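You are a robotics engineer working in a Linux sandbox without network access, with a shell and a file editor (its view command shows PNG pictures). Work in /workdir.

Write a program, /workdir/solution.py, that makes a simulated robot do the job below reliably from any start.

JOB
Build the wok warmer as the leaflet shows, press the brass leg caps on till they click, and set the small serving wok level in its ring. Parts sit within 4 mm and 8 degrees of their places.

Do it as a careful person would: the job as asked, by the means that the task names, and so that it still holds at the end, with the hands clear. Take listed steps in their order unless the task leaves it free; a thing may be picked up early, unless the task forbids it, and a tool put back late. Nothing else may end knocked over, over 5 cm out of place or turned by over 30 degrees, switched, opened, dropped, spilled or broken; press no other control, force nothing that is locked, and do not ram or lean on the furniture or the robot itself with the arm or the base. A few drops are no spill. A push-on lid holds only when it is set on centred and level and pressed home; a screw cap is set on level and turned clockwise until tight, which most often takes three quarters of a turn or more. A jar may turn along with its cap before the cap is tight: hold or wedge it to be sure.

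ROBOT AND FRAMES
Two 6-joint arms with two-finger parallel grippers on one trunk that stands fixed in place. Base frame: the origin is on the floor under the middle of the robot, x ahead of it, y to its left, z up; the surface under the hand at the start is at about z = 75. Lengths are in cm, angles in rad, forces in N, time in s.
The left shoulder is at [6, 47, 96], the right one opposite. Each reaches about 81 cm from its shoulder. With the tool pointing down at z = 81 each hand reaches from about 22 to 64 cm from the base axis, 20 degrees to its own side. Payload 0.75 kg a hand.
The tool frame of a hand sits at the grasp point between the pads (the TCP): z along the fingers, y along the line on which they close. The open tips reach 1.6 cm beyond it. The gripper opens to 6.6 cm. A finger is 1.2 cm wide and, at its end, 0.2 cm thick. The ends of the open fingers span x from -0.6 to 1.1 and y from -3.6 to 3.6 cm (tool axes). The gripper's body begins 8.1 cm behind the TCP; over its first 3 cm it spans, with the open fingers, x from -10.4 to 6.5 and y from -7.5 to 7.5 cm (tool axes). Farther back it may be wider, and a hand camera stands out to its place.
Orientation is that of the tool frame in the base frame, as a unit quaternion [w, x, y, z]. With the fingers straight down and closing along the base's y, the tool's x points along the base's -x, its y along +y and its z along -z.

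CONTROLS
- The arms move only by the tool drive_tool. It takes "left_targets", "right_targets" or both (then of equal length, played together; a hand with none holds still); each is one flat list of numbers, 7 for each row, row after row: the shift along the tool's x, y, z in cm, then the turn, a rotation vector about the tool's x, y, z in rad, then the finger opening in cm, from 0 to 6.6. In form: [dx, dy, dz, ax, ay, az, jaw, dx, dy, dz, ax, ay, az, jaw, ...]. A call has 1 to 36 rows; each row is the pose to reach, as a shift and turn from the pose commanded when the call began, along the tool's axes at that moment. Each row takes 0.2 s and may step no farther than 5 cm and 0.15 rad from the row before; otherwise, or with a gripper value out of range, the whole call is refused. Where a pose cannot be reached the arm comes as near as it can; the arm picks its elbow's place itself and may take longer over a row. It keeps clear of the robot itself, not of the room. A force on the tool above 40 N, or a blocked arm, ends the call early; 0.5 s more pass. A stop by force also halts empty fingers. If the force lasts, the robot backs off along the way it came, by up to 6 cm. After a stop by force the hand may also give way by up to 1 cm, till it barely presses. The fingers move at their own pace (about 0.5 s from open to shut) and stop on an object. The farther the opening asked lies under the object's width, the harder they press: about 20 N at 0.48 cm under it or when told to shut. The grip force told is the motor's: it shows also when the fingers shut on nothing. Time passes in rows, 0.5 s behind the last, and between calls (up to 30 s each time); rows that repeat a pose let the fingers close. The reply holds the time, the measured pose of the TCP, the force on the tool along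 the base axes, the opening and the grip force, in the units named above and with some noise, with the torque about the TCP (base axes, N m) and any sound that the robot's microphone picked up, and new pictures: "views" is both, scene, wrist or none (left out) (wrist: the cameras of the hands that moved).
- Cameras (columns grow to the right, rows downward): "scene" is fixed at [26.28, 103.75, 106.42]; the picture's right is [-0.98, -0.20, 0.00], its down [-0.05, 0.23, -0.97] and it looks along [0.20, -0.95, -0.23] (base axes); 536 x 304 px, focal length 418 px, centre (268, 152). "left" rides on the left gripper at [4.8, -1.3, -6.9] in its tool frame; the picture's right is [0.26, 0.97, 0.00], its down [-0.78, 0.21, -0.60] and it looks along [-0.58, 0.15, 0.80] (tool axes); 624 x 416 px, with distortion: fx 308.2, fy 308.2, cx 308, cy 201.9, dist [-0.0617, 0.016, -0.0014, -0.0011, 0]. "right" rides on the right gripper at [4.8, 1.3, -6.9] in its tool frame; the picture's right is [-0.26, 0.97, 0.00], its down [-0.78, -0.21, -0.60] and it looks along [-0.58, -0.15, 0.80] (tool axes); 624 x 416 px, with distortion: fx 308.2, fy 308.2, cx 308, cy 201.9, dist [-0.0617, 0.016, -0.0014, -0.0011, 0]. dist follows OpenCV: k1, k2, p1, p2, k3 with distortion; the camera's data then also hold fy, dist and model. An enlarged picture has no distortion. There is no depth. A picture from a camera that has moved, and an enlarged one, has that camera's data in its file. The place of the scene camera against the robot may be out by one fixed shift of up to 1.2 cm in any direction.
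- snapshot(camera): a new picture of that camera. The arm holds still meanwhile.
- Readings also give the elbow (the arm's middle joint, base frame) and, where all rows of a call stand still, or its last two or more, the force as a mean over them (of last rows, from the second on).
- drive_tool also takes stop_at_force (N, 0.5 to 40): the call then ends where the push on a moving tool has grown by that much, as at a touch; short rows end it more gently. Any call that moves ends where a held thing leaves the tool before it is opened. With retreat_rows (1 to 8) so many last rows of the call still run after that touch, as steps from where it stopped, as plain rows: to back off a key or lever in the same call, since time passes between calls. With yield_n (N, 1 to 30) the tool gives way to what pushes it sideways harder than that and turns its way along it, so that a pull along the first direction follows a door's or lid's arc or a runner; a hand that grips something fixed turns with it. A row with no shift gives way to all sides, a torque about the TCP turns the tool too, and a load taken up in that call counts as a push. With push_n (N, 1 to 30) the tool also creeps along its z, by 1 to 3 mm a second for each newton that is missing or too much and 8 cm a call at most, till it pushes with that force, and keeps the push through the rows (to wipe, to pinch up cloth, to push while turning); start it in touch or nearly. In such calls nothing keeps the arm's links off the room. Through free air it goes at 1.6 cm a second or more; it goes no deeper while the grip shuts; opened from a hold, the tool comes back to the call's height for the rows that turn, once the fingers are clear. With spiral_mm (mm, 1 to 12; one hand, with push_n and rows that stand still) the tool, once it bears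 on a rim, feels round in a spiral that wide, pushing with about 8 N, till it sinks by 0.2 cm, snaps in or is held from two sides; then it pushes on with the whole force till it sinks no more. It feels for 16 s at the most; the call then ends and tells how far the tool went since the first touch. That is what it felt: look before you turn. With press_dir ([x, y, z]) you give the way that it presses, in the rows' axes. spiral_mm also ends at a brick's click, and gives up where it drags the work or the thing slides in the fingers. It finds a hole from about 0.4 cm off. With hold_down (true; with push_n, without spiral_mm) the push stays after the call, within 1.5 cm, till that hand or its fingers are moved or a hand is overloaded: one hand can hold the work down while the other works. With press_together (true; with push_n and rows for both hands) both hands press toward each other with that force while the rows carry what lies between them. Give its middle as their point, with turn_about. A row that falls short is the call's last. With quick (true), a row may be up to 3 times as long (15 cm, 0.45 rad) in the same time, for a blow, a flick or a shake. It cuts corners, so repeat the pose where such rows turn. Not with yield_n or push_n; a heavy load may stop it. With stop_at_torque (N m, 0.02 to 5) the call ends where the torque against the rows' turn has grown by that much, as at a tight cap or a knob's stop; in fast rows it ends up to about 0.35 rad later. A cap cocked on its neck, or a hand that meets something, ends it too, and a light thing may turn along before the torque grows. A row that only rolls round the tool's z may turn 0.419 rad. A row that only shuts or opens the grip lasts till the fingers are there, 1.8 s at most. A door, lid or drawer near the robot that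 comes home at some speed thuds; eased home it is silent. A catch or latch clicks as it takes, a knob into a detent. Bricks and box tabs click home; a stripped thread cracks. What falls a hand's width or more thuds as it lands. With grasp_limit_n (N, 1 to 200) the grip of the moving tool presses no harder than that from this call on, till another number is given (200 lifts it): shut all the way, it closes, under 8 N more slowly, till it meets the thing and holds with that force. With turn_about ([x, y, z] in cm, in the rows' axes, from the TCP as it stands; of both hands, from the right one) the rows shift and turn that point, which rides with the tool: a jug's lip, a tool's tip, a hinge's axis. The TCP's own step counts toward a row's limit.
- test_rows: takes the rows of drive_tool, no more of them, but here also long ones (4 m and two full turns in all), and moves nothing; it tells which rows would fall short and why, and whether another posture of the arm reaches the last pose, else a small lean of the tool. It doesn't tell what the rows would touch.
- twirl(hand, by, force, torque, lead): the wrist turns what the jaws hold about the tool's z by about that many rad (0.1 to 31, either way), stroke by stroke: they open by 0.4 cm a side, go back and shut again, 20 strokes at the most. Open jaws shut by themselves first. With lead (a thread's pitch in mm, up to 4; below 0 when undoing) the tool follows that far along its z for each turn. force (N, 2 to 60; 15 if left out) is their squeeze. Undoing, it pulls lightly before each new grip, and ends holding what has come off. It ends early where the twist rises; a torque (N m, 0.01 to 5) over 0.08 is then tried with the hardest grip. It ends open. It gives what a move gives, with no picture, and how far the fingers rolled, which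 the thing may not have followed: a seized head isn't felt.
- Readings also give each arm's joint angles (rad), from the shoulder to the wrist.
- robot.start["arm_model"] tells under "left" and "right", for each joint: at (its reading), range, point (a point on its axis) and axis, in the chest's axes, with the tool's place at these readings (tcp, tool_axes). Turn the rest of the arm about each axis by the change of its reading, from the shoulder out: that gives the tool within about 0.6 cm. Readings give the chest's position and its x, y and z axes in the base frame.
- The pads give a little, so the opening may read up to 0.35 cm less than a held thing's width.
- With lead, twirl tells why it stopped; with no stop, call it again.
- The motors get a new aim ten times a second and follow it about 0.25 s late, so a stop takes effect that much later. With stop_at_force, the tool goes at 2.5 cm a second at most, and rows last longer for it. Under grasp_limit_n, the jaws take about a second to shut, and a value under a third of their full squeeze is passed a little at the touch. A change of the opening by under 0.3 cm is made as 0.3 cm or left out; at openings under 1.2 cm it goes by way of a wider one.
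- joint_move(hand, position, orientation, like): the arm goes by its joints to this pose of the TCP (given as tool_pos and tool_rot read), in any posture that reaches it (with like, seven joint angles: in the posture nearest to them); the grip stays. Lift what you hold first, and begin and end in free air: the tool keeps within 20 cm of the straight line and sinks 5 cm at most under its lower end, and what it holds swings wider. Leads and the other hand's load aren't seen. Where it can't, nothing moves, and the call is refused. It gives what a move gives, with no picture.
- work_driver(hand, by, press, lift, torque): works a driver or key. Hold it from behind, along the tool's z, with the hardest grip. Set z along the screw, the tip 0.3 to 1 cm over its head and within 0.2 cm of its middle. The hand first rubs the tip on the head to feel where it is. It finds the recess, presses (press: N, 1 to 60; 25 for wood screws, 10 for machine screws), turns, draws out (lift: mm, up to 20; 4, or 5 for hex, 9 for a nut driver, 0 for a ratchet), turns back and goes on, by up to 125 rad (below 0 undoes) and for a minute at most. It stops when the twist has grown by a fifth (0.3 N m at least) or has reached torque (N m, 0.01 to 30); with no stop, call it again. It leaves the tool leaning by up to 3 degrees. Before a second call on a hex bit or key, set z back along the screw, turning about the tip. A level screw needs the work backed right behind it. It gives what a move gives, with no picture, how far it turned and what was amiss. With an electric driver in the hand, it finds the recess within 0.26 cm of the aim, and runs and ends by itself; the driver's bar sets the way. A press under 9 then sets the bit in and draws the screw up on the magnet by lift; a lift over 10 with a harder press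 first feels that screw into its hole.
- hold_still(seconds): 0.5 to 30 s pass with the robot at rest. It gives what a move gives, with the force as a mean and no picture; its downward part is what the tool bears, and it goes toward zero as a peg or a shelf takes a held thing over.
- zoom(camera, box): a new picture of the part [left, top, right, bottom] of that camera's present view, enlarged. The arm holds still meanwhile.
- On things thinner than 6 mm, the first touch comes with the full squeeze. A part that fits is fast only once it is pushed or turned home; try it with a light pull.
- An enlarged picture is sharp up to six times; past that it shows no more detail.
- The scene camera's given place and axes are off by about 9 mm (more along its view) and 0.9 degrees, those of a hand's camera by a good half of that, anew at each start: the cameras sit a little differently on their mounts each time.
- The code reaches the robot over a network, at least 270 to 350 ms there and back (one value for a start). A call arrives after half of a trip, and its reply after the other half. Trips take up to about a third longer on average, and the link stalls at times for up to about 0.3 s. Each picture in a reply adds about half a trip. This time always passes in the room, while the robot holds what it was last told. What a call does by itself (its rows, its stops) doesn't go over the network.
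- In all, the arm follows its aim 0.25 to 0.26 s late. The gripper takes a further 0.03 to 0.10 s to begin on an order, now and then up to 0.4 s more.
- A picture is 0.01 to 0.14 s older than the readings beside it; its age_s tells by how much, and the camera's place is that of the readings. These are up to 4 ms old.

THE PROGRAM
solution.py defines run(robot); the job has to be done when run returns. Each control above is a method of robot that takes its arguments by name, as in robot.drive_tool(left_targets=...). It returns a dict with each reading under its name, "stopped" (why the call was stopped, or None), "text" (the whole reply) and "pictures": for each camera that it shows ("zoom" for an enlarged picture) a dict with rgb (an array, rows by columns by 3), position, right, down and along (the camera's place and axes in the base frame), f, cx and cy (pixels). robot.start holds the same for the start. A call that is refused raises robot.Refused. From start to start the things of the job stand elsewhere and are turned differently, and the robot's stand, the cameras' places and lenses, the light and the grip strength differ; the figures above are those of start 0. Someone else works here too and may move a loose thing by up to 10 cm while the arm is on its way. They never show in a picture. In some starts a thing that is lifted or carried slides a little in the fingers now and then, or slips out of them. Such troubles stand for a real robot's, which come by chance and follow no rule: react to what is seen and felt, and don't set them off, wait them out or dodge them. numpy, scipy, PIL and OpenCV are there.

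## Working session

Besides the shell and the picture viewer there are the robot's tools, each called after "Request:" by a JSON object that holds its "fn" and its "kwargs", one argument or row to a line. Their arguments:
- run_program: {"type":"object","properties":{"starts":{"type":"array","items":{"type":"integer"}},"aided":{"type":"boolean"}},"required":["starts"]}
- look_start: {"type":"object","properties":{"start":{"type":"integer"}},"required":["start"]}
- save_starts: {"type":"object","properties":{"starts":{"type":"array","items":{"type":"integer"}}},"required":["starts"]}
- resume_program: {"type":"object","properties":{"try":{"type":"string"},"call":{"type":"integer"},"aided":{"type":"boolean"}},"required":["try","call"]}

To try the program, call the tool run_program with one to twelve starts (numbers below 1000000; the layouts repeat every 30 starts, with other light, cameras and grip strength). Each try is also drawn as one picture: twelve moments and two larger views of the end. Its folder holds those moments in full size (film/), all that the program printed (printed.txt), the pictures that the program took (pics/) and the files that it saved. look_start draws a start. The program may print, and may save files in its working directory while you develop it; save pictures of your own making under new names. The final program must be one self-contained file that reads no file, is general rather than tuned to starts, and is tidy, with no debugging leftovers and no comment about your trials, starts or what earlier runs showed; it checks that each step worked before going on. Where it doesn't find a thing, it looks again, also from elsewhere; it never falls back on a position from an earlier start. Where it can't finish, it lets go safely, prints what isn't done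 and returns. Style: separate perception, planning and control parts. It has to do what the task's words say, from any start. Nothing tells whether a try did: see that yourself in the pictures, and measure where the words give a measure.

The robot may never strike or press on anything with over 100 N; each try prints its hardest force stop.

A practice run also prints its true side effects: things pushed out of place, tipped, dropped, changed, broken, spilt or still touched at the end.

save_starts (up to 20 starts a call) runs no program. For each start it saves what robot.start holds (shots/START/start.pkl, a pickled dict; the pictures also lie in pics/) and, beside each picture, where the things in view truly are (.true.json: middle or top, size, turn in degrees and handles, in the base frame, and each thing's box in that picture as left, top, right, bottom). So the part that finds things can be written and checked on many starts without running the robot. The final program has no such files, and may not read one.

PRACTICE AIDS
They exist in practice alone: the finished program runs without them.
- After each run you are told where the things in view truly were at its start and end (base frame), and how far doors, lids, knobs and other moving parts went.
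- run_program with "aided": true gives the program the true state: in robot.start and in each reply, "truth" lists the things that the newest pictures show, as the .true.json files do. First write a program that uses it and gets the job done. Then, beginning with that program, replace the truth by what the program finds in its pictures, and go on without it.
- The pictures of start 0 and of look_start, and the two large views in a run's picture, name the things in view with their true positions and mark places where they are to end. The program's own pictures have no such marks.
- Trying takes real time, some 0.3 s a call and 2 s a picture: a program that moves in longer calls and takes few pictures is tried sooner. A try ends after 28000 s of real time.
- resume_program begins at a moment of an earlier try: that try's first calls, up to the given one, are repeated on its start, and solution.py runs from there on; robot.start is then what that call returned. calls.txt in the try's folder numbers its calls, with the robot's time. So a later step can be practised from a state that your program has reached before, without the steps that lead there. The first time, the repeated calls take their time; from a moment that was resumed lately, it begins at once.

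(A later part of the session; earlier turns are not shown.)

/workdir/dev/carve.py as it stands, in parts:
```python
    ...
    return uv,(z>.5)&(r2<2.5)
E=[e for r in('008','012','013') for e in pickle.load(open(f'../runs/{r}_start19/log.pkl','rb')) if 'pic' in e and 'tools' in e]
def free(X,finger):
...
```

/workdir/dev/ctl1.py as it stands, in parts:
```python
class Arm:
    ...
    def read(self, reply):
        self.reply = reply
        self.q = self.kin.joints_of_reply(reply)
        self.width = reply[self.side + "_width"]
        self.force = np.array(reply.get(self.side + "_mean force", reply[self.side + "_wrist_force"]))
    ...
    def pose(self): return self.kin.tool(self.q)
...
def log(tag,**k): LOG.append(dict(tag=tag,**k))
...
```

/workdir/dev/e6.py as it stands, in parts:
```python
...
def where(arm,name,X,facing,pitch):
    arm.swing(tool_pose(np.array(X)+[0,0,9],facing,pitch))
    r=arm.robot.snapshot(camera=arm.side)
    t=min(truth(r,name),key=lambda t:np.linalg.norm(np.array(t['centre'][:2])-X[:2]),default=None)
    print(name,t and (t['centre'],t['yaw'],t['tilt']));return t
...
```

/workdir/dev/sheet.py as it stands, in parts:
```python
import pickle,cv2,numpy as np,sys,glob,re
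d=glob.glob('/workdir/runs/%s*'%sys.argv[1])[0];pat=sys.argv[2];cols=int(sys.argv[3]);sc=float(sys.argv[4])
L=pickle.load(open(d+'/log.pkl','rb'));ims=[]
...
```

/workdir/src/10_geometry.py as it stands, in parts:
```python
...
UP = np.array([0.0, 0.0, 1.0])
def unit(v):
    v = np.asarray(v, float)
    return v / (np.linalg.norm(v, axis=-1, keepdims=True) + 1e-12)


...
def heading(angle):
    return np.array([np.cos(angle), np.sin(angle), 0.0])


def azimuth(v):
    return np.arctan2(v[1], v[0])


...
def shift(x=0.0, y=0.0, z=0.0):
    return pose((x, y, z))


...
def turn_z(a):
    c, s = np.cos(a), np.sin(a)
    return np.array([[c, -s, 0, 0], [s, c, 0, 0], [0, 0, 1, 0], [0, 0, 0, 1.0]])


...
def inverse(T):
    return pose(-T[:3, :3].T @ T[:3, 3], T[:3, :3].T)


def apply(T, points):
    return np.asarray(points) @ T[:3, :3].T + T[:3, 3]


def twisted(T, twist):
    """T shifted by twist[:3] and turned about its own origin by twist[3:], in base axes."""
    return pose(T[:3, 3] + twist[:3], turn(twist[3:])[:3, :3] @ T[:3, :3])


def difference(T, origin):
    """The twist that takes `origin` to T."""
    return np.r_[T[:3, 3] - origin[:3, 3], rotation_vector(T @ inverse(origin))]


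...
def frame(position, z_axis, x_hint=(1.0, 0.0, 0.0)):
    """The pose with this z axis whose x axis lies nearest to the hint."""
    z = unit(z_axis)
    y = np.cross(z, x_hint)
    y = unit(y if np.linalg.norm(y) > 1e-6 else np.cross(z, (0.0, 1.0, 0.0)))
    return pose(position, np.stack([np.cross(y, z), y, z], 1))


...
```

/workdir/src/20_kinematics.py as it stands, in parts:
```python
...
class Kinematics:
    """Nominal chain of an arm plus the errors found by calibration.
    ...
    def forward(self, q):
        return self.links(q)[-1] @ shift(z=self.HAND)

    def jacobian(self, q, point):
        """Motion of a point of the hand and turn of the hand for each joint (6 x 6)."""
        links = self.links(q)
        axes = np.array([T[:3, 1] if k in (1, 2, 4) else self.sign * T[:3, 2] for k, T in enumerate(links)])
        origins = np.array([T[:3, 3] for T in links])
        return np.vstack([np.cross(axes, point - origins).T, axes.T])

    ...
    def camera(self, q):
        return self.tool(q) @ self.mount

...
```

View /workdir/m.png

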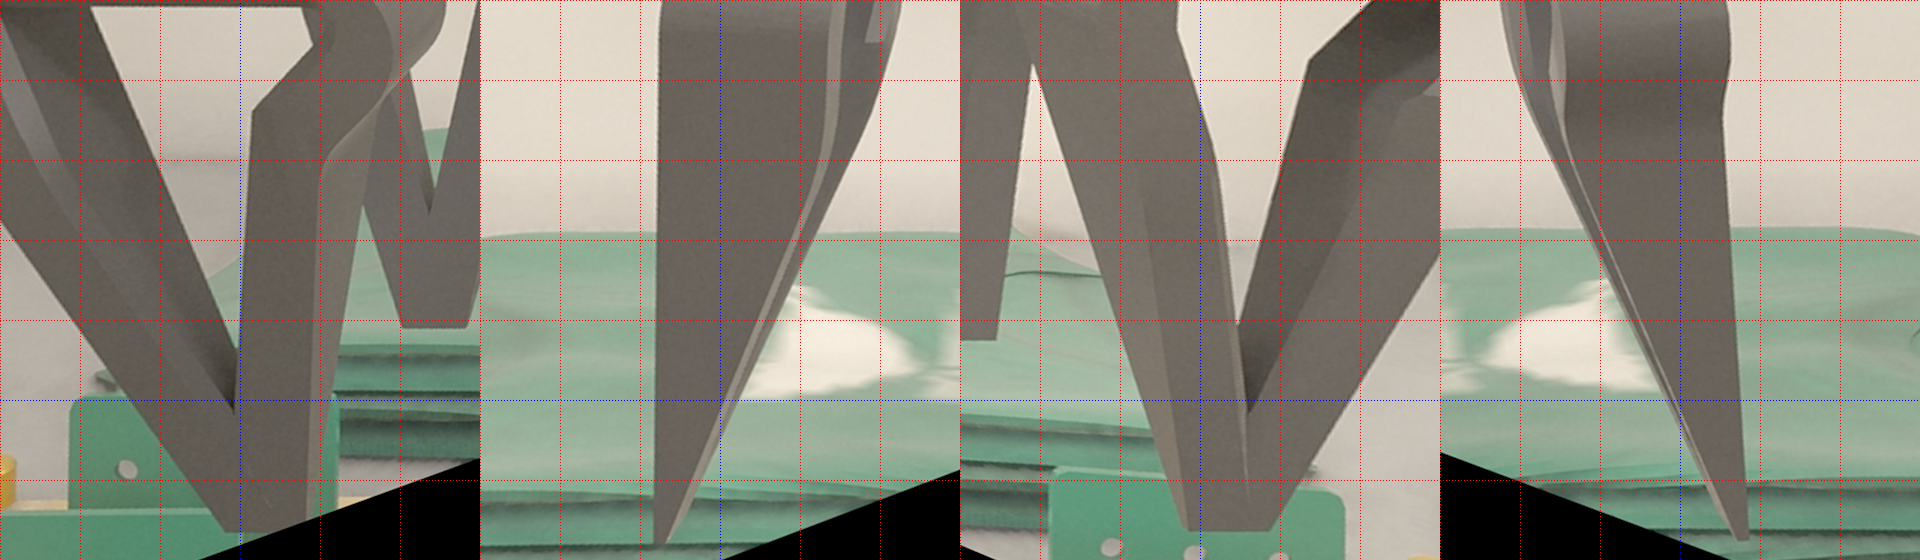

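```bash
cd /workdir/src && cat >> 10_geometry.py <<'EOF'


def transfer(origin, point):
    """The matrix that restates a twist about `origin` as one about `point`."""
    A = np.eye(6)
    A[:3, 3:] = np.cross(np.eye(3), np.asarray(point) - origin).T
    return A


def freedom(shifts, turns, axes=np.eye(4), pivot=None, origin=None):
    """Six twists of one standard deviation each, along and about `axes`; the turns go about `pivot`."""
    A = np.kron(np.eye(2), axes[:3, :3]) * np.r_[np.broadcast_to(shifts, 3), np.broadcast_to(turns, 3)]
    return A if pivot is None else transfer(pivot, origin) @ A


def circle(radius, count, centre=(0.0, 0.0, 0.0)):
    """Points of a level circle, with their tangents and outward normals."""
    angles = (np.arange(count) + 0.5) * 2 * np.pi / count
    outward = np.stack([np.cos(angles), np.sin(angles), 0 * angles], 1)
    return centre + radius * outward, np.cross(UP, outward), outward


def segment(a, b, count):
    """Points of a straight line, with their tangents."""
    a, b = np.asarray(a, float), np.asarray(b, float)
    return a + (b - a) * ((np.arange(count) + 0.5) / count)[:, None], np.tile(unit(b - a), (count, 1))


def grid(*axes):
    return np.stack(np.meshgrid(*axes, indexing="ij"), -1).reshape(-1, len(axes)).astype(float)
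EOF
cat > 30_solids.py <<'EOF'
# ----------------------------------------------------------------------------
# Solids: what can be touched, and what hides other things from a camera
# ----------------------------------------------------------------------------

class Hull:
    """The convex solid round some corners."""

    def __init__(self, corners):
        self.corners = np.asarray(corners, float)
        bevels = unit([d for d in grid(*[(-1, 0, 1)] * 3) if 0 < np.abs(d).sum() < 3])
        normals = np.unique(np.vstack([ConvexHull(self.corners).equations[:, :3], bevels]).round(3) + 0.0, axis=0)
        self.normals, self.limits = normals, (self.corners @ normals.T).max(0)

    def distance(self, points):
        return (points @ self.normals.T - self.limits).max(-1)

    def hides(self, eye, points, margin=0.0):
        at_eye = self.normals @ eye - self.limits - margin
        at_points = points @ self.normals.T - self.limits - margin
        crossing = at_eye / (at_eye - at_points + 1e-12)
        enters = np.where(at_eye > 0, np.where(at_points < 0, crossing, 2.0), 0.0).max(-1)
        leaves = np.where((at_eye <= 0) & (at_points > 0), crossing, 1.0).min(-1)
        return enters < leaves

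    def surface(self, spacing):
        low, high = self.corners.min(0), self.corners.max(0)
        points = grid(*[np.linspace(a, b, int((b - a) / spacing) + 2) for a, b in zip(low, high)])
        return points[np.abs(self.distance(points)) < 0.01]


def box(x, y, z):
    return Hull(grid(x, y, z))


class Lathe:
    """A solid turned about z from a closed profile of (radius, height), listed anticlockwise."""

    def __init__(self, *profile):
        self.starts = np.array(profile, float)
        self.steps = np.roll(self.starts, -1, 0) - self.starts
        self.normals = unit(self.steps[:, ::-1] * (1, -1))

    def hides(self, eye, points, margin=0.0):
        rays = unit(eye - points)
        (r, z), (dr, dz) = self.starts.T, self.steps.T
        reach, slope = dz * r + dr * (points[:, 2:] - z), dr * rays[:, 2:]
        a = dz ** 2 * (rays[:, :2] ** 2).sum(1, keepdims=True) - slope ** 2
        b = dz ** 2 * (points[:, :2] * rays[:, :2]).sum(1, keepdims=True) - reach * slope
        c = dz ** 2 * (points[:, :2] ** 2).sum(1, keepdims=True) - reach ** 2
        root = np.sqrt(np.maximum(b * b - a * c, 0))
        t = np.stack([-b - root, -b + root]) / np.where(np.abs(a) < 1e-12, 1e-12, a)
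        hits = points[:, None] + t[..., None] * rays[:, None]
        offsets = np.stack([np.hypot(hits[..., 0], hits[..., 1]), hits[..., 2]], -1) - self.starts
        along = (offsets * self.steps).sum(-1) / (self.steps ** 2).sum(-1)
        on_face = (np.abs((offsets * self.normals).sum(-1)) < 1e-3) & (along >= 0) & (along <= 1)
        return (on_face & (t > 0.04) & (t < np.linalg.norm(eye - points, axis=1)[:, None])).any((0, 2))

    def surface(self, spacing):
        rings = [start + step * k for start, step in zip(self.starts, self.steps)
                 for k in np.linspace(0, 1, int(np.linalg.norm(step) / spacing) + 1, endpoint=False)]
        return np.vstack([circle(r, int(2 * np.pi * r / spacing) + 4, (0, 0, z))[0] for r, z in rings])

    def outline(self, eye, spacing):
        """Creases and contours as (points, tangents, outward normals, whether it is a contour)."""
        found = []
        for k, ((r, z), (dr, dz), after) in enumerate(zip(self.starts, self.steps, self.normals)):
            before = self.normals[k - 1]
            if r > 0:
                points, tangents, outward = circle(r, max(int(2 * np.pi * r / spacing), 14), (0, 0, z))
                first, second = (n[0] * outward + n[1] * UP for n in (before, after))
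                front = [((eye - points) * n).sum(1) > 0 for n in (first, second)]
                convex = before[0] * after[1] - before[1] * after[0] > 0
                contour = (front[0] != front[1]) & convex
                keep = contour | (front[0] & front[1] & (before @ after < 0.85))
                found.append([a[keep] for a in (points, tangents, unit(first + second), contour)])
            lever = after[0] * np.hypot(eye[0], eye[1])
            height = after @ (r, z - eye[2])
            if abs(height) < abs(lever) and r + dr / 2 > 0 and after[0] > 0:
                count = int(np.hypot(dr, dz) / spacing) + 1
                for side in (-1, 1):
                    outward = heading(azimuth(eye) + side * np.arccos(height / lever))
                    ends = r * outward + z * UP, (r + dr) * outward + (z + dz) * UP
                    found.append([*segment(*ends, count), np.tile(after[0] * outward + after[1] * UP, (count, 1)),
                                  np.ones(count, bool)])
        points, tangents, normals, contour = (np.concatenate(a) for a in zip(*found))
        seen = ~self.hides(eye, points + 0.02 * normals)
        return points[seen], tangents[seen], normals[seen], contour[seen]


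class Hand:
    """The gripper's shape in its tool frame. The middle of the fingertips is not quite on the tool's axis."""

    TIP_X, TIP_Z, WIDEST = 0.35, 1.63, 6.6
    FINGER = Hull(np.vstack([grid((-0.17, 0.87), (-0.07, 0.08), (TIP_Z,)), grid((-2.9, 2.0), (0.45, 2.2), (-3.3,)),
                             grid((-3.2, 3.0), (0.6, 2.7), (-4.8,)), grid((-2.2, 2.2), (0.6, 3.0), (-7.4,))]))
    BODY = (box((-2.2, 2.2), (-7.6, 7.6), (-9.9, -7.3)), box((-2.6, 2.6), (-2.6, 2.6), (-22.0, -9.9)),
            box((-10.5, -2.0), (-3.2, 3.2), (-13.6, -9.4)))
    CAMERA = box((2.0, 6.7), (-2.6, 2.6), (-9.4, -7.2))
    MIRROR = np.diag([1.0, -1.0, 1.0, 1.0])

    @classmethod
    def fingers(cls, opening):
        return [(side @ shift(y=opening / 2), cls.FINGER) for side in (np.eye(4), cls.MIRROR)]

    @classmethod
    def solids(cls, opening):
        return cls.fingers(opening) + [(np.eye(4), hull) for hull in (*cls.BODY, cls.CAMERA)]


def moved(T, solids):
    return [(T @ place, solid) for place, solid in solids]


def hidden(solids, eye, points, margin=0.0):
    result = np.zeros(len(points), bool)
    for place, solid in solids:
        back = inverse(place)
        result |= solid.hides(apply(back, eye), apply(back, points), margin)
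    return result
EOF
cd ../dev && cat > hdr.py <<'EOF'
import numpy as np, cv2, pickle, time
from scipy.spatial import ConvexHull, cKDTree
from scipy.spatial.transform import Rotation
from scipy.optimize import least_squares
np.set_printoptions(precision=3,suppress=True,linewidth=170)
EOF
cat > h1.py <<'EOF'
from carve import *
exec(open('../src/30_solids.py').read())
ims=[]
for i,e in enumerate(E):
    if e['tag'] not in('hand','cap_own','leg_at','plate_own','ring_far','plate_at','collar_own','ring_shut') or (e['tag'].endswith('own') and E[i-2]['tag']==e['tag']): continue
    p=e['pic'];im=(255*(p['rgb']/255.)**.6).astype(np.uint8);h,w=im.shape[:2]
    uv=grid(np.arange(0,h,2),np.arange(0,w,2))[:,::-1]
    K=np.array([[p['f'],0,p['cx']-.5],[0,p['f'],p['cy']-.5],[0,0,1]])
    xy=cv2.undistortPoints(uv[:,None].copy(),K,np.array(p.get('dist',[0]*5),float))[:,0]
    X=apply(e['T'],np.c_[xy,np.ones(len(xy))]*60)
    for side,T in e['tools'].items():
        if side==e['side']: S=moved(e['T']@inverse(e['mount']),Hand.fingers(e['widths'][side]))
        else: S=moved(T,Hand.solids(e['widths'][side]))
        m=hidden(S,e['T'][:3,3],X).reshape(h//2,w//2).astype(np.uint8)
        cv2.drawContours(im,[c*2 for c in cv2.findContours(m,cv2.RETR_LIST,1)[0]],-1,(255,0,0),1)
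    ims.append(cv2.resize(im,(468,312),interpolation=cv2.INTER_AREA))
ims=ims[:12]
cv2.imwrite('../m.png',np.vstack([np.hstack(ims[i:i+4]) for i in(0,4,8)])[...,::-1])
EOF
python3 h1.py
```

```text
(no output)
```

View /workdir/m.png

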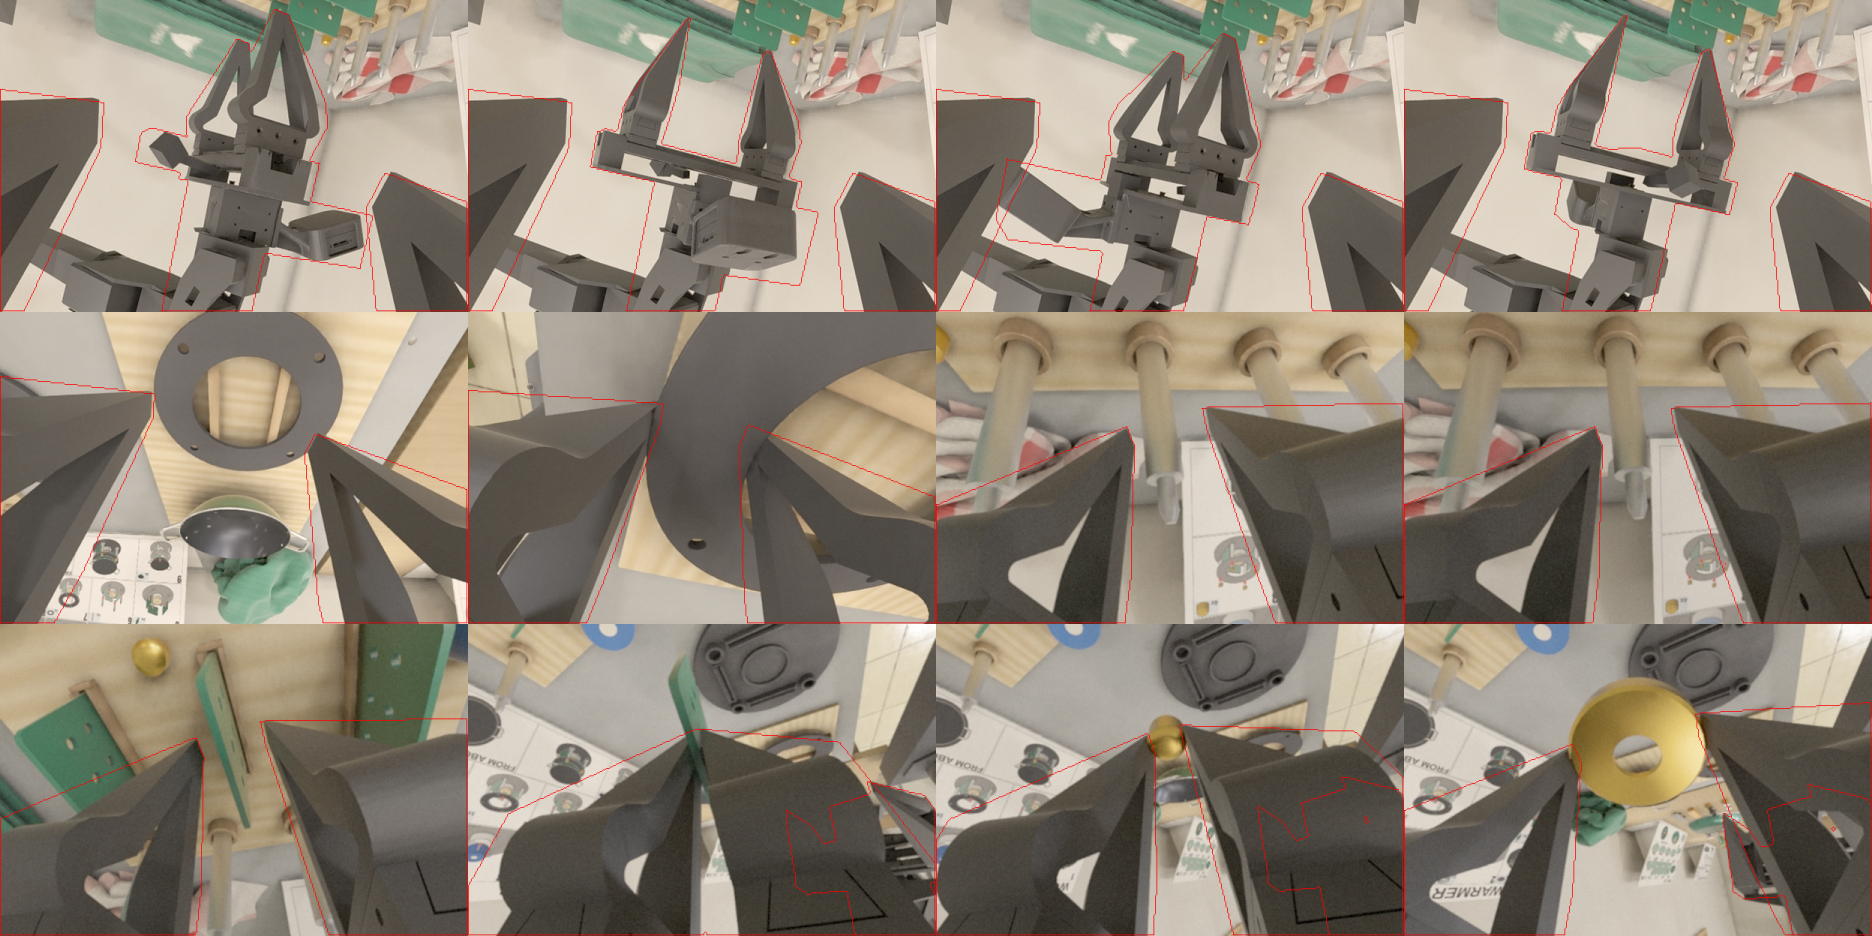

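```bash
cd /workdir/src && sed -i 's/(-2.6, 2.6), (-9.4, -7.2))/(-2.6, 2.6), (-9.4, -6.9))/' 30_solids.py && cat > 40_shapes.py <<'EOF'
# ----------------------------------------------------------------------------
# The parts' shapes. Each has its origin in the middle of its underside, z up
# ----------------------------------------------------------------------------

# Directions in (log red, log green, log blue) in which a material differs from its surroundings.
ANY = np.zeros(3)
DARK = -np.ones(3) / 3
BRASS = np.array([0.8, 0.0, -0.8])
BLUE = np.array([-0.6, 0.0, 0.6])
GREEN = np.array([-1.0, 1.0, 0.0])
WOOD = np.array([1.0, 0.0, -1.0])


def edges(points, tangents, outward, tint):
    """Rows of 12 numbers: points of an edge, its direction, its outer side and the tint of its inner side."""
    return np.hstack([points, tangents, *(np.broadcast_to(a, points.shape) for a in (outward, tint))])


class Shape:
    """A rigid thing as cameras and hands meet it."""

    def __init__(self, name, solids, tint):
        self.name, self.solids, self.tint = name, solids, tint
        self.cloud = np.vstack([apply(place, solid.surface(0.45)) for place, solid in solids])
        self.height = self.cloud[:, 2].max()
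        self.middle = np.array([0.0, 0.0, self.height / 2])
        self.size = np.linalg.norm(self.cloud - self.middle, axis=1).max()
        self.spacing = 0.1 + self.size / 25


class Turned(Shape):
    def __init__(self, name, tint, *profile):
        self.body = Lathe(*profile)
        self.radius = self.body.starts[:, 0].max()
        super().__init__(name, [(np.eye(4), self.body)], tint)

    def outline(self, eye):
        points, tangents, normals, contour = self.body.outline(eye, self.spacing)
        return edges(points, tangents, normals, contour[:, None] * self.tint)


class Cell(Turned):
    DOT = 0.8

    def outline(self, eye):
        dot = edges(*circle(self.DOT, 16, (0, 0, self.height)), -BLUE)
        return np.vstack([super().outline(eye), dot[:len(dot) * int(eye[2] > self.height)]])


class Ring(Turned):
    HOLE = 0.4

    def outline(self, eye):
        face = self.height if eye[2] > self.height else 0.0
        holes = [edges(*circle(self.HOLE, 14, (x, y, face)), ANY) for x, y in Base.SOCKETS]
        return np.vstack([super().outline(eye), *holes])


class Wok(Turned):
    """The handles lie along x."""

    HANDLE = np.array([[8.0, -2.2, 5.6], [11.0, -1.8, 5.9], [11.0, 1.8, 5.9], [8.0, 2.2, 5.6]])
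    WIRE = 0.25

    def outline(self, eye):
        found = []
        for side in (-1, 1):
            for a, b in zip(self.HANDLE[:-1] * (side, 1, 1), self.HANDLE[1:] * (side, 1, 1)):
                points, tangents = segment(a, b, 8)
                across = unit(np.cross(tangents, eye - points))
                found += [edges(points + s * self.WIRE * across, tangents, s * across, ANY) for s in (-1, 1)]
        wires = np.vstack(found)
        return np.vstack([super().outline(eye), wires[~self.body.hides(eye, wires[:, :3])]])


class Plate(Shape):
    """It stands in the x-z plane."""

    HALF_WIDTH, HALF_THICK, HEIGHT, CORNER, HOLE = 3.5, 0.15, 5.6, 0.35, 0.28
    HOLES = grid((-1.8, 0.0, 1.8), (2.2, 3.8))

    def __init__(self):
        body = box((-self.HALF_WIDTH, self.HALF_WIDTH), (-self.HALF_THICK, self.HALF_THICK), (0, self.HEIGHT))
        super().__init__("wind plate", [(np.eye(4), body)], GREEN)

    def outline(self, eye):
        near = np.array([0.0, np.copysign(self.HALF_THICK, eye[1]), 0.0])
        corners = np.array([(-1, 0, 0), (1, 0, 0), (1, 0, 1), (-1, 0, 1)]) * (self.HALF_WIDTH, 0, self.HEIGHT)
        found = []
        for a, b in zip(corners, np.roll(corners, -1, 0)):
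            points, tangents = segment(a + self.CORNER * unit(b - a), b - self.CORNER * unit(b - a), 18)
            outward = np.cross(tangents[0], (0, 1, 0))
            if outward @ (eye - a) > 0:
                found += [edges(points - near, tangents, outward - unit(near), GREEN),
                          edges(points + near, tangents, outward + unit(near), ANY)]
            else:
                found.append(edges(points + near, tangents, outward, GREEN))
        for x, z in self.HOLES:
            points, tangents, outward = (a[:, [0, 2, 1]] for a in circle(self.HOLE, 10))
            sharp = (outward @ (eye - (x, 0, z)) > 0) & (abs(unit(eye - (x, 0, z))[1]) > 0.6)
            found.append(edges(points + near + (x, 0, z), tangents, outward, -GREEN)[sharp])
        return np.vstack(found)


class Base(Shape):
    """The slots lie toward +x, +y and -x; the side toward -y is open."""

    RADIUS, FLOOR = 9.8, 1.0
    SOCKETS = grid((-5.515, 5.515), (-5.515, 5.515))
    SOCKET = (0.735, 1.125, 2.2)
    SEAT = (2.921, 3.282, 1.58)
    SLOTS = [turn_z(k * np.pi / 2) @ shift(5.8) @ turn_z(np.pi / 2) for k in range(3)]
    SLOT_LENGTH, SLOT_GAP, SLOT_WIDTH, SLOT_TOP = 3.89, 0.172, 0.534, 1.85

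    def __init__(self):
        def tube(inner, outer, top):
            return Lathe((inner, self.FLOOR), (outer, self.FLOOR), (outer, top), (inner, top))

        self.disc = Lathe((0, 0), (self.RADIUS, 0), (self.RADIUS, self.FLOOR), (0, self.FLOOR))
        wall = box((-self.SLOT_LENGTH, self.SLOT_LENGTH), (self.SLOT_GAP, self.SLOT_WIDTH), (self.FLOOR, self.SLOT_TOP))
        solids = [(np.eye(4), self.disc), (np.eye(4), tube(*self.SEAT))]
        solids += [(shift(x, y), tube(*self.SOCKET)) for x, y in self.SOCKETS]
        solids += [(slot @ turn_z(a), wall) for slot in self.SLOTS for a in (0, np.pi)]
        super().__init__("base", solids, DARK)
        found = []
        for centre, (inner, outer, top), count in [((0, 0), self.SEAT, 36)] + [(c, self.SOCKET, 14) for c in self.SOCKETS]:
            found += [edges(*circle(outer, count, (*centre, top)), -DARK), edges(*circle(inner, count, (*centre, top)), DARK)]
        for slot in self.SLOTS:
            for offset, tint in ((self.SLOT_WIDTH, -DARK), (self.SLOT_GAP, DARK)):
                for side in (-1, 1):
                    ends = apply(slot, [(x, side * offset, self.SLOT_TOP) for x in (-3.2, 3.2)])
                    found.append(edges(*segment(*ends, 10), side * slot[:3, 1], tint))
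        self.details = np.vstack(found)

    def outline(self, eye):
        points, tangents, outward = circle(self.RADIUS, 100)
        points[:, 2] = self.FLOOR * (((eye - points) * outward).sum(1) < 0)
        return np.vstack([edges(points, tangents, outward, DARK), self.details])


class Board(Shape):
    THICKNESS = 0.9

    def __init__(self, name, length, width):
        self.half = np.array([length, width]) / 2
        self.name, self.height, self.middle = name, self.THICKNESS, np.zeros(3)

    def outline(self, eye):
        corners = np.array([(-1, -1, 0), (1, -1, 0), (1, 1, 0), (-1, 1, 0)]) * (*self.half, 0)
        found = []
        for a, b in zip(corners, np.roll(corners, -1, 0)):
            points, tangents = segment(a, b, 30)
            outward = np.cross(tangents[0], UP)
            found.append(edges(points + UP * self.height * (outward @ (eye - a) < 0), tangents, outward, WOOD))
        return np.vstack(found)


BASE = Base()
PLATE = Plate()
HOLDER = Turned("burner holder", ANY, (0, 0), (2.75, 0), (2.85, 0.1), (2.85, 2.6), (2.71, 2.6), (2.57, 2.4), (2.57, 0.3), (0, 0.3))
CELL = Cell("fuel cell", BLUE, (0, 0), (2.4, 0), (2.5, 0.1), (2.5, 3.4), (0, 3.4))
COLLAR = Turned("flame collar", BRASS, (2.72, 0), (2.9, 0), (2.9, 1.05), (2.75, 1.2), (1.0, 1.2), (1.0, 0.9), (2.57, 0.9), (2.57, 0.15))
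LEG = Turned("leg", ANY, (0, 0), (0.62, 0), (0.7, 0.08), (0.7, 7.8), (0.35, 7.8), (0.35, 9.1), (0.15, 9.4), (0, 9.4))
CAP = Turned("leg cap", BRASS, (0.52, 0), (0.8, 0), (0.8, 1.05), (0.72, 1.24), (0.5, 1.33), (0, 1.35), (0, 1.1), (0.37, 1.1), (0.37, 0.15))
RING = Ring("wok ring", DARK, (5.3, 0), (8.9, 0), (8.9, 0.6), (5.3, 0.6))
WOK = Wok("wok", ANY, (0, 0), (3.0, 0), (5.3, 1.5), (7.0, 3.6), (8.35, 6.2), (8.05, 6.2), (6.75, 3.75), (5.1, 1.75), (2.9, 0.3), (0, 0.3))
EOF
cat > 50_vision.py <<'EOF'
# ----------------------------------------------------------------------------
# Vision: pictures, and fitting a shape's edges to them
# ----------------------------------------------------------------------------

class View:
    """A picture with the true pose of its camera and the solids of the hands that may be in the way."""

    def __init__(self, picture, camera, hands=(), margin=0.1):
        self.rgb = picture["rgb"]
        self.size = np.array(self.rgb.shape[1::-1])
        self.focal = picture["f"]
        self.centre = np.array([picture["cx"], picture["cy"]]) - 0.5
        self.distortion = np.array(picture.get("dist", np.zeros(5)), float)
        self.camera, self.hands, self.margin = camera, list(hands), margin
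        self.blurs = {}

    @property
    def eye(self):
        return self.camera[:3, 3]

    def colours(self, blur=0.8):
        """Logarithms of red, green and blue."""
        if blur not in self.blurs:
            self.blurs[blur] = np.log(cv2.GaussianBlur(self.rgb.astype(np.float32), (0, 0), blur) + 20)
        return self.blurs[blur]

    def project(self, points):
        """Pixels of points; those beside or behind the camera land far outside the picture."""
        local = (points - self.eye) @ self.camera[:3, :3]
        depth = np.maximum(local[..., 2], 1e-3)
        x, y = np.clip(local[..., 0] / depth, -1.6, 1.6), np.clip(local[..., 1] / depth, -1.6, 1.6)
        k1, k2, p1, p2, _ = self.distortion
        rr = x * x + y * y
        radial = 1 + rr * (k1 + rr * k2)
        return self.centre + self.focal * np.stack([x * radial + 2 * p1 * x * y + p2 * (rr + 2 * x * x),
                                                    y * radial + p1 * (rr + 2 * y * y) + 2 * p2 * x * y], -1)

    def rays(self, pixels):
        normalised = (np.asarray(pixels, float).reshape(-1, 1, 2) - self.centre) / self.focal
        xy = cv2.undistortPoints(normalised, np.eye(3), self.distortion)[:, 0]
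        return unit(np.c_[xy, np.ones(len(xy))] @ self.camera[:3, :3].T)

    def on_level(self, pixels, height):
        rays = self.rays(pixels)
        return self.eye + rays * ((height - self.eye[2]) / np.minimum(rays[:, 2], -0.02))[:, None]

    def shows(self, points, solids=()):
        pixels = self.project(points)
        seen = ((pixels > 3) & (pixels < self.size - 4)).all(1)
        seen[seen] = ~hidden(self.hands, self.eye, points[seen], self.margin)
        seen[seen] = ~hidden(solids, self.eye, points[seen])
        return seen

    def free_pixels(self):
        """Which pixels aren't covered by a hand."""
        width, height = self.size // 4
        far = self.eye + 45 * self.rays(grid(np.arange(height), np.arange(width))[:, ::-1] * 4 + 1.5)
        covered = hidden(self.hands, self.eye, far, self.margin).reshape(height, width).astype(np.uint8)
        return cv2.resize(cv2.dilate(covered, np.ones((3, 3))), self.size, interpolation=cv2.INTER_NEAREST) == 0


def sample(image, pixels):
    """Values of an image at a two-dimensional array of pixels."""
    return cv2.remap(image, pixels.astype(np.float32), None, cv2.INTER_LINEAR, borderMode=cv2.BORDER_REPLICATE)


class Matches:
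    """For each visible edge point of a shape, the strongest edges of a view that lie across from it."""

    STEPS = np.arange(-20, 21)
    KEPT, FAINT = 4, 0.012

    def __init__(self, shape, T, twists, spread, view, solids):
        rows = shape.outline(apply(inverse(T), view.eye))
        self.offered = len(rows)
        rows = rows[view.shows(apply(T, rows[:, :3]), solids)]
        points, tangents, outward = apply(T, rows[:, :3]), rows[:, 3:6] @ T[:3, :3].T, rows[:, 6:9] @ T[:3, :3].T
        self.pixels = view.project(points)
        slopes = np.stack([view.project(points + 0.01 * axis) - self.pixels for axis in np.eye(3)], -1) / 0.01
        along = unit(np.einsum("nij,nj->ni", slopes, tangents))
        self.across = along[:, ::-1] * (1, -1)
        self.across *= np.where(np.einsum("ni,nij,nj->n", self.across, slopes, outward) < 0, -1, 1)[:, None]
        gradient = np.einsum("ni,nij->nj", self.across, slopes)
        self.by_twist = np.hstack([gradient, np.cross(points - T[:3, 3], gradient)])
        self.jacobian = self.by_twist @ twists
        self.doubt = spread * np.linalg.norm(self.jacobian, axis=1)
        self.tolerance = np.maximum(0.7, 0.02 * np.linalg.norm(gradient, axis=1))
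        self.offsets = self.strengths = np.zeros((0, self.KEPT))
        if len(points):
            self.search(view, along, rows[:, 9:])

    def search(self, view, along, tints):
        step = np.clip((2.5 * self.doubt + 2 * self.tolerance) / 19, 0.5, 4.0)
        blur = 0.8 * 2 ** int(np.log2(max(np.median(step) / 0.7, 1)))
        lines = self.pixels[:, None] + (step[:, None] * self.STEPS)[..., None] * self.across[:, None]
        colours = np.mean([sample(view.colours(blur), lines + k * blur * along[:, None]) for k in (-3, -1.5, 0, 1.5, 3)], 0)
        change = (colours[:, :-2] - colours[:, 2:]) * (blur / 1.6 / step)[:, None, None]
        plain = np.hypot(change.mean(-1), 2 * change.std(-1))
        contrast = np.where(tints.any(1)[:, None], np.einsum("nsc,nc->ns", change, tints), plain)
        before, middle, after = contrast[:, :-2], contrast[:, 1:-1], contrast[:, 2:]
        peaks = np.where((middle > before) & (middle >= after), np.maximum(middle, 0), 0)
        exact = self.STEPS[2:-2] + 0.5 * (before - after) / np.minimum(before - 2 * middle + after, -1e-9)
        nearness = np.exp(-0.5 * (step[:, None] * self.STEPS[2:-2] / (2 * self.doubt + 3 * self.tolerance)[:, None]) ** 2)
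        best = np.argsort(-peaks * nearness, 1)[:, :self.KEPT]
        peaks = np.take_along_axis(peaks, best, 1)
        self.offsets = np.take_along_axis(np.clip(exact, -20, 20), best, 1) * step[:, None]
        self.strengths = peaks ** 2 / (peaks ** 2 + self.FAINT ** 2) * (0.7 + 0.3 * peaks / (peaks.max(1, keepdims=True) + 1e-9))


@dataclass
class Fit:
    pose: np.ndarray
    support: float  # share of the visible edges that the pictures bear out
    seen: float  # share of the edges that the best view shows
    information: np.ndarray  # about a twist of the pose


def fit_shape(shape, views, guess, twists, solids=()):
    """The pose near `guess` at which the shape's edges meet those of the views.

    The columns of `twists` are the ways in which the guess may be off by one standard deviation;
    `solids` may hide the shape.
    """
    random = np.random.default_rng(0)
    count = twists.shape[1]
    state = np.zeros(count)
    for spread, tries in ((1.0, 40), (0.3, 16), (0.06, 4)):
        T = twisted(guess, twists @ state)
        moves = transfer(guess[:3, 3], T[:3, 3]) @ twists
        matches = [Matches(shape, T, moves, spread, view, solids) for view in views]
        J, doubt, tolerance, offsets, strengths, by_twist = (
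            np.concatenate([getattr(m, name) for m in matches])
            for name in ("jacobian", "doubt", "tolerance", "offsets", "strengths", "by_twist"))
        if len(J) < 12:
            return Fit(guess, 0.0, 0.0, np.zeros((6, 6)))
        products = (J[:, :, None] * J[:, None]).reshape(len(J), -1)
        steps = random.normal(size=(tries, count)) * spread * (np.arange(tries) > 0)[:, None]
        for softness in (0.45, 0.35, 0.25, 0.17, 0.1, 0.05, 0.02, 0, 0, 0):
            width = np.hypot(softness * doubt, tolerance)
            closeness = strengths * np.exp(-0.5 * ((offsets - (steps @ J.T)[..., None]) / width[:, None]) ** 2)
            weights = 0.3 * closeness / (closeness.sum(-1, keepdims=True) + 0.3) / width[:, None] ** 2
            normal = (weights.sum(-1) @ products).reshape(-1, count, count) + np.eye(count)
            steps = np.linalg.solve(normal, ((weights * offsets).sum(-1) @ J - state)[..., None])[..., 0]
        support = closeness.max(-1)
        best = np.argmax(0.3 * support.sum(1) - 0.5 * ((state + steps) ** 2).sum(1))
        state = state + steps[best]
    return Fit(twisted(guess, twists @ state), support[best].mean(), max(len(m.pixels) / m.offered for m in matches),
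               by_twist.T @ (weights[best].sum(-1)[:, None] * by_twist))
EOF
cd ../dev && sed -i 's/^import numpy as np, cv2, pickle, time/import numpy as np, cv2, pickle, time\nfrom dataclasses import dataclass/' hdr.py && cat > lib.py <<'EOF'
import glob,sys,os
exec(open('/workdir/dev/hdr.py').read())
for _f in sorted(glob.glob('/workdir/src/[1-9]*.py')): exec(compile(open(_f).read(),_f,'exec'))
def overlay(view,items,scale=1,crop=None,gamma=.7,solids=()):
    im=(255*(view.rgb/255.)**gamma).astype(np.uint8);o=np.zeros(2)
    if crop is not None:
        P=np.vstack([view.project(apply(T,s.outline(apply(inverse(T),view.eye))[:,:3])) for s,T in items[:1]])
        c=(P.max(0)+P.min(0))/2;h=(P.max(0)-P.min(0)).max()*.6+4;scale=crop/2/h;o=c-h;size=(crop,crop)
    else: size=tuple((view.size*scale).astype(int))
    im=cv2.warpAffine(im,np.array([[scale,0,-o[0]*scale],[0,scale,-o[1]*scale]]),size,flags=cv2.INTER_CUBIC)
    for k,(s,T) in enumerate(items):
        X=apply(T,s.outline(apply(inverse(T),view.eye))[:,:3]);X=X[view.shows(X,solids)]
        for u in (view.project(X)-o)*scale: cv2.circle(im,tuple(np.round(u*8).astype(int)),8,[(255,0,0),(0,255,0),(0,255,255)][k%3],-1,cv2.LINE_AA,3)
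    return im
def sheet(ims,cols,name='/workdir/m.png',labels=None):
    h=max(i.shape[0] for i in ims);w=max(i.shape[1] for i in ims);M=np.zeros((-(-len(ims)//cols)*h,cols*w,3),np.uint8)
    for k,i in enumerate(ims):
        r,c=divmod(k,cols);M[r*h:r*h+i.shape[0],c*w:c*w+i.shape[1]]=i
        if labels: cv2.putText(M,str(labels[k]),(c*w+3,r*h+13),0,.45,(255,255,0),1)
    cv2.imwrite(name,M[...,::-1])
def old_view(e):
    hands=[]
    for side,T in e['tools'].items():
        hands+=moved(e['T']@inverse(e['mount']),Hand.fingers(e['widths'][side])) if side==e['side'] else moved(T,Hand.solids(e['widths'][side]))
    return View(e['pic'],e['T'],hands)
def load(run): return pickle.load(open(glob.glob('/workdir/runs/%s*'%run)[0]+'/log.pkl','rb'))
EOF
cat > s1.py <<'EOF'
from lib import *
L=load('013');print([(i,e['tag']) for i,e in enumerate(L)])
ims=[];lab=[]
for tag,shape,P in(('leg',LEG,pose([63.5,-23.2,75.9])),('plate',PLATE,pose([54.3,-20.8,75.9])@turn_z(np.radians(4))),('cap',CAP,pose([35.3,-13,75.9])),('collar',COLLAR,pose([44.4,-30.5,75.9])),('holder',HOLDER,pose([31.4,-24.9,75.7]))):
    at=[e for e in L if e['tag']==tag+'_at'][0];G=inverse(at['tools']['right'])@P
    V=[]
    for e in L:
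        if e['tag'] in(tag,tag+'_own'):
            v=old_view(e);back=inverse(e['tools']['right']);v.camera=back@v.camera;v.hands=moved(back,v.hands);V.append(v)
    V=V[:3];t=time.time()
    f=fit_shape(shape,V,G,freedom(.2,.05 if tag!='holder' else .2,pivot=[.35,0,1],origin=G[:3,3]));print(tag,f.support,f.seen,difference(f.pose,G),[round(fit_shape(shape,[v],f.pose,freedom(.001,.0001)).support,2) for v in V],time.time()-t)
    pickle.dump((V,f.pose),open('shape_%s.pkl'%tag,'wb'))
    ims+=[overlay(v,[(shape,f.pose)],crop=380) for v in V]
sheet([ims[i] for k in range(3) for i in range(k,15,3)],5)
EOF
python3 s1.py
```

```text
[(0, 'leg_at'), (1, 'leg'), (2, 'leg_own'), (3, 'leg'), (4, 'leg_own'), (5, 'plate_at'), (6, 'plate'), (7, 'plate_own'), (8, 'plate'), (9, 'plate_own'), (10, 'cap_at'), (11, 'cap'), (12, 'cap_own'), (13, 'cap'), (14, 'cap_own'), (15, 'collar_at'), (16, 'collar'), (17, 'collar_own'), (18, 'collar'), (19, 'collar_own'), (20, 'holder_at'), (21, 'holder'), (22, 'holder_own'), (23, 'holder'), (24, 'holder_own')]
leg 0.6231261632551615 0.8521739130434782 [ 0.312 -0.072 -0.032  0.007 -0.021 -0.003] [np.float64(0.69), np.float64(0.61), np.float64(0.58)] 0.10847711563110352
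plate 0.3091192809961278 0.8525641025641025 [ 0.137  0.035 -0.007 -0.002  0.002  0.004] [np.float64(0.31), np.float64(0.21), np.float64(0.34)] 0.08954286575317383
cap 0.5008359355324791 0.7745098039215687 [ 0.002 -0.165 -0.213  0.009 -0.003 -0.001] [np.float64(0.79), np.float64(0.42), np.float64(0.25)] 0.09243655204772949
collar 0.4141296191183678 0.8962655601659751 [-0.22  -0.1   -0.194  0.012 -0.003  0.001] [np.float64(0.49), np.float64(0.56), np.float64(0.23)] 0.18987154960632324
holder 0.48028404396154256 0.926829268292683 [-0.217 -0.304 -0.421  0.159 -0.235  0.044] [np.float64(0.29), np.float64(0.68), np.float64(0.33)] 0.1555323600769043
```

View /workdir/m.png

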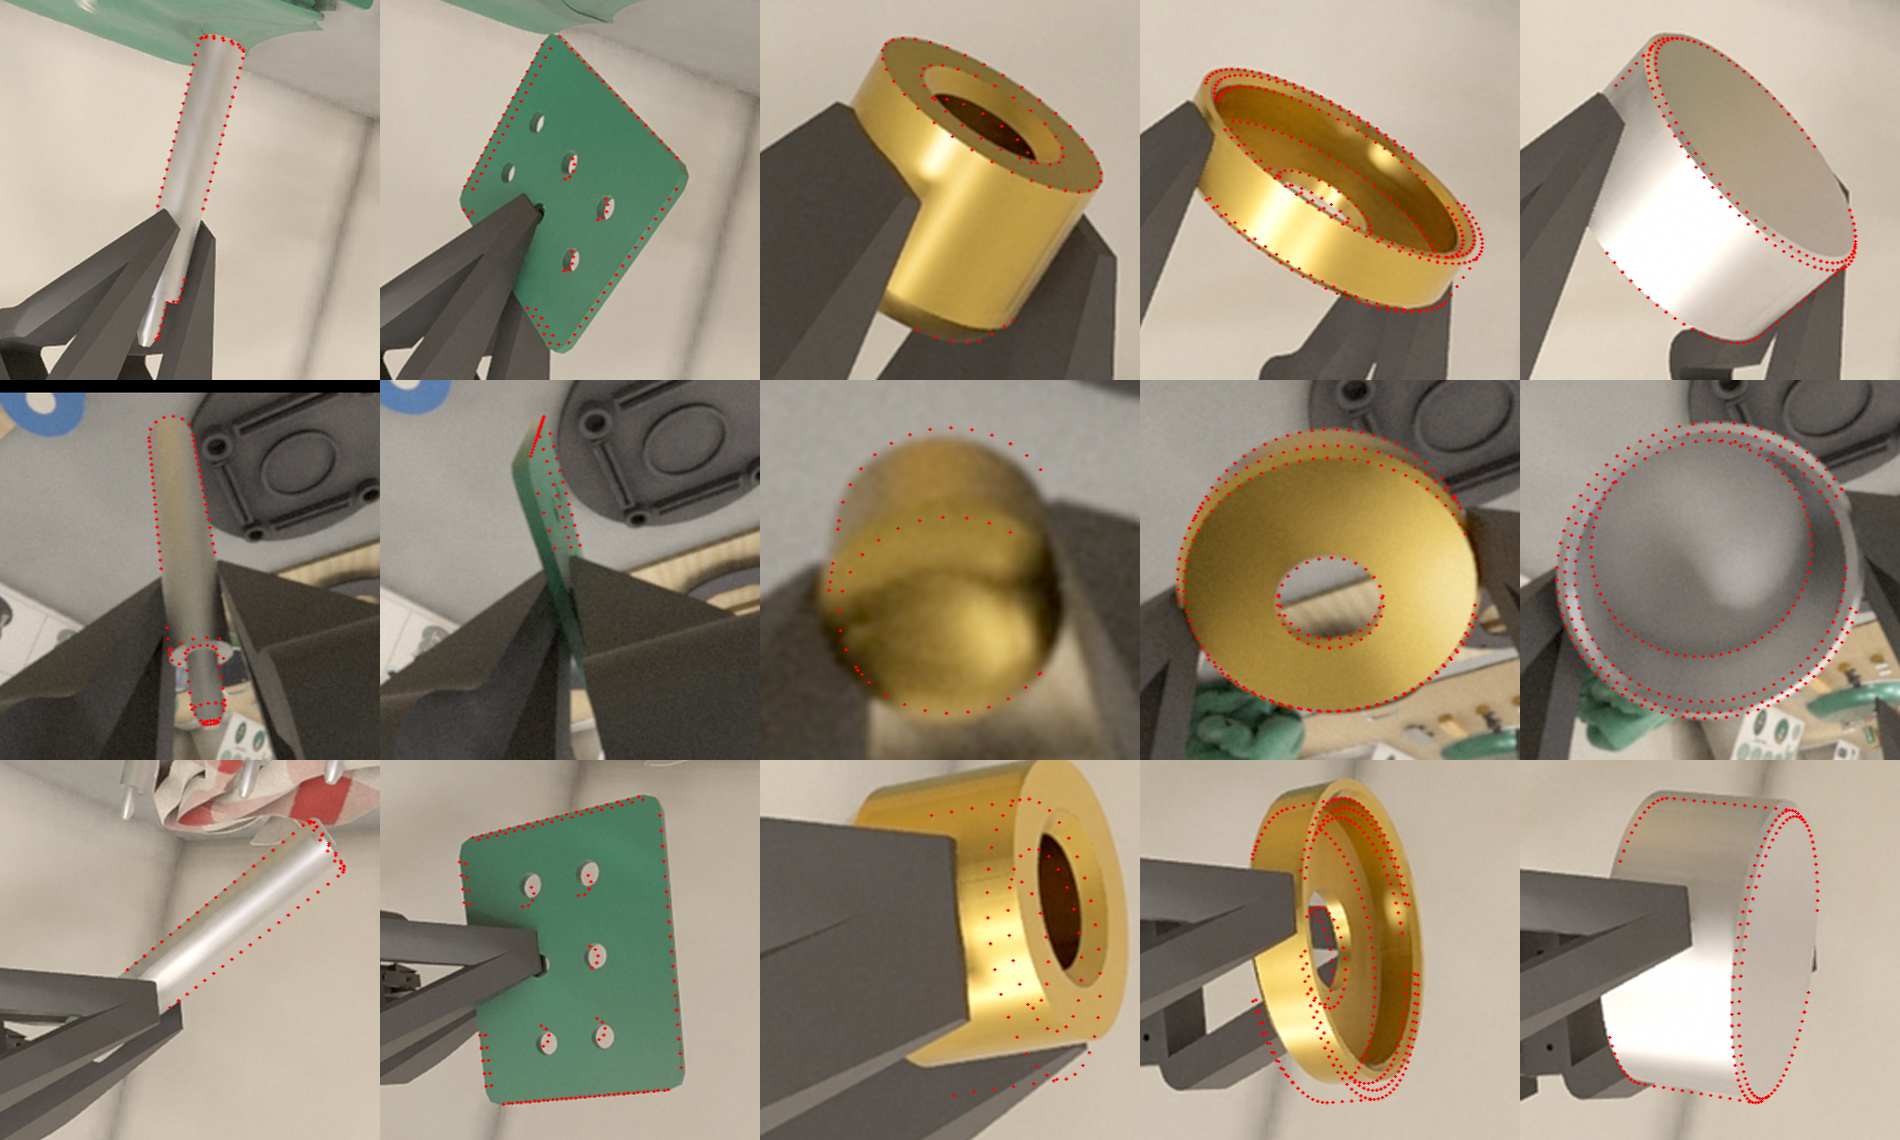

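```bash
cd /workdir && python3 - <<'EOF'
import pickle,numpy as np
L=pickle.load(open('runs/005_start0/log.pkl','rb'))
for e in L[:3]: print(e['tag'],[k for k in e['r']])
print([t for e in L for t in e['r'].get('truth',[]) if 'board' in t['name'] or 'leaf' in t['name']][:3])
print({t['name'] for e in L for t in e['r'].get('truth',[])})
L=pickle.load(open('runs/013_start19/log.pkl','rb'))
print({t['name']:(t['centre'],t['size']) for e in L for t in e['truth'] if 'warmer ' not in t['name'] or 'board' in t['name']})
EOF
cat runs/013_start19/calls.txt | head -12 | cut -c1-200; cd dev; cat > a9.py <<'EOF'
from lib import *
st=pickle.load(open('../shots/19/start.pkl','rb'));K=Kinematics('right',st)
L=[e for e in load('008') if e['tag']=='ramp']
A=[];b=[]
for e in L:
    T=K.forward(e['q']);J=K.jacobian(e['q'],T[:3,3]);J[:3]/=100
    A.append(np.c_[-np.linalg.inv(J.T)[:3]*(e['aim']-e['q']),np.eye(3)]);b.append(e['F'])
A=np.vstack(A);b=np.concatenate(b);x=np.linalg.lstsq(A,b,rcond=None)[0];print(x,np.std(A@x-b),np.std(b))
print(K.low,K.high)
EOF
python3 a9.py
```

```text
start ['stopped', 'text', 't', 'left_tool_pos', 'left_tool_rot', 'left_wrist_force', 'left_torque', 'left_width', 'left_grasp_force', 'left_joint angles', 'left_elbow', 'right_tool_pos', 'right_tool_rot', 'right_wrist_force', 'right_torque', 'right_width', 'right_grasp_force', 'right_joint angles', 'right_elbow', 'chest position', 'chest axes', 'truth', 'pictures', 'arm_model']
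go ['stopped', 'text', 't', 'left_tool_pos', 'left_tool_rot', 'left_wrist_force', 'left_torque', 'left_width', 'left_grasp_force', 'left_joint angles', 'left_elbow', 'right_tool_pos', 'right_tool_rot', 'right_wrist_force', 'right_torque', 'right_width', 'right_grasp_force', 'right_joint angles', 'right_elbow', "right joints allow a turn about the tool's z of", 'chest position', 'chest axes', 'truth', 'pictures']
go ['stopped', 'text', 't', 'left_tool_pos', 'left_tool_rot', 'left_wrist_force', 'left_mean force', 'left_torque', 'left_width', 'left_grasp_force', 'left_joint angles', 'left_elbow', 'right_tool_pos', 'right_tool_rot', 'right_wrist_force', 'right_mean force', 'right_torque', 'right_width', 'right_grasp_force', 'right_joint angles', 'right_elbow', "left joints allow a turn about the tool's z of", 'chest position', 'chest axes', 'truth', 'pictures']
[]
{'blue fuel cell', 'warmer leg', 'green wind plate', 'burner holder', 'black wok ring', 'brass flame collar', 'brass leg cap', 'small serving wok', 'iron warmer base'}
{'burner holder': ([52.2, -3.3, 95.7], [5.7, 5.7, 2.6]), 'blue fuel cell': ([50.8, -8.8, 77.6], [5.0, 5.0, 3.4]), 'brass flame collar': ([44.6, -30.4, 76.5], [5.8, 5.8, 1.2]), 'green wind plate': ([54.8, -27.8, 78.7], [7.0, 0.3, 5.6]), 'black wok ring': ([39.3, 35.2, 77.4], [17.8, 17.8, 0.6]), 'small serving wok': ([59.7, 33.6, 79.0], [22.6, 16.7, 6.3]), 'brass leg cap': ([43.3, -16.5, 76.6], [1.6, 1.6, 1.4]), 'warmer parts board': ([49.3, -21.1, 76.0], [27.0, 35.0, 2.1]), 'serving wok board': ([49.3, 34.4, 76.0], [25.0, 39.0, 2.1])}
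1 2.4 s drive_tool
2 5.8 s drive_tool
3 7.3 s drive_tool
4 9.9 s drive_tool
5 10.2 s snapshot
6 11.8 s drive_tool
7 13.1 s drive_tool
8 14.3 s drive_tool
9 16.2 s drive_tool
10 17.4 s drive_tool
11 17.8 s snapshot
12 19.4 s drive_tool
[ 99.478 113.272  44.203   5.371 -45.496 -32.009   0.572   1.908  -1.391] 1.48632971341575 4.087454272093987
[-3.054 -1.815  0.035 -3.054 -1.833 -3.054] [3.054 1.222 3.107 3.054 2.199 3.054]
```

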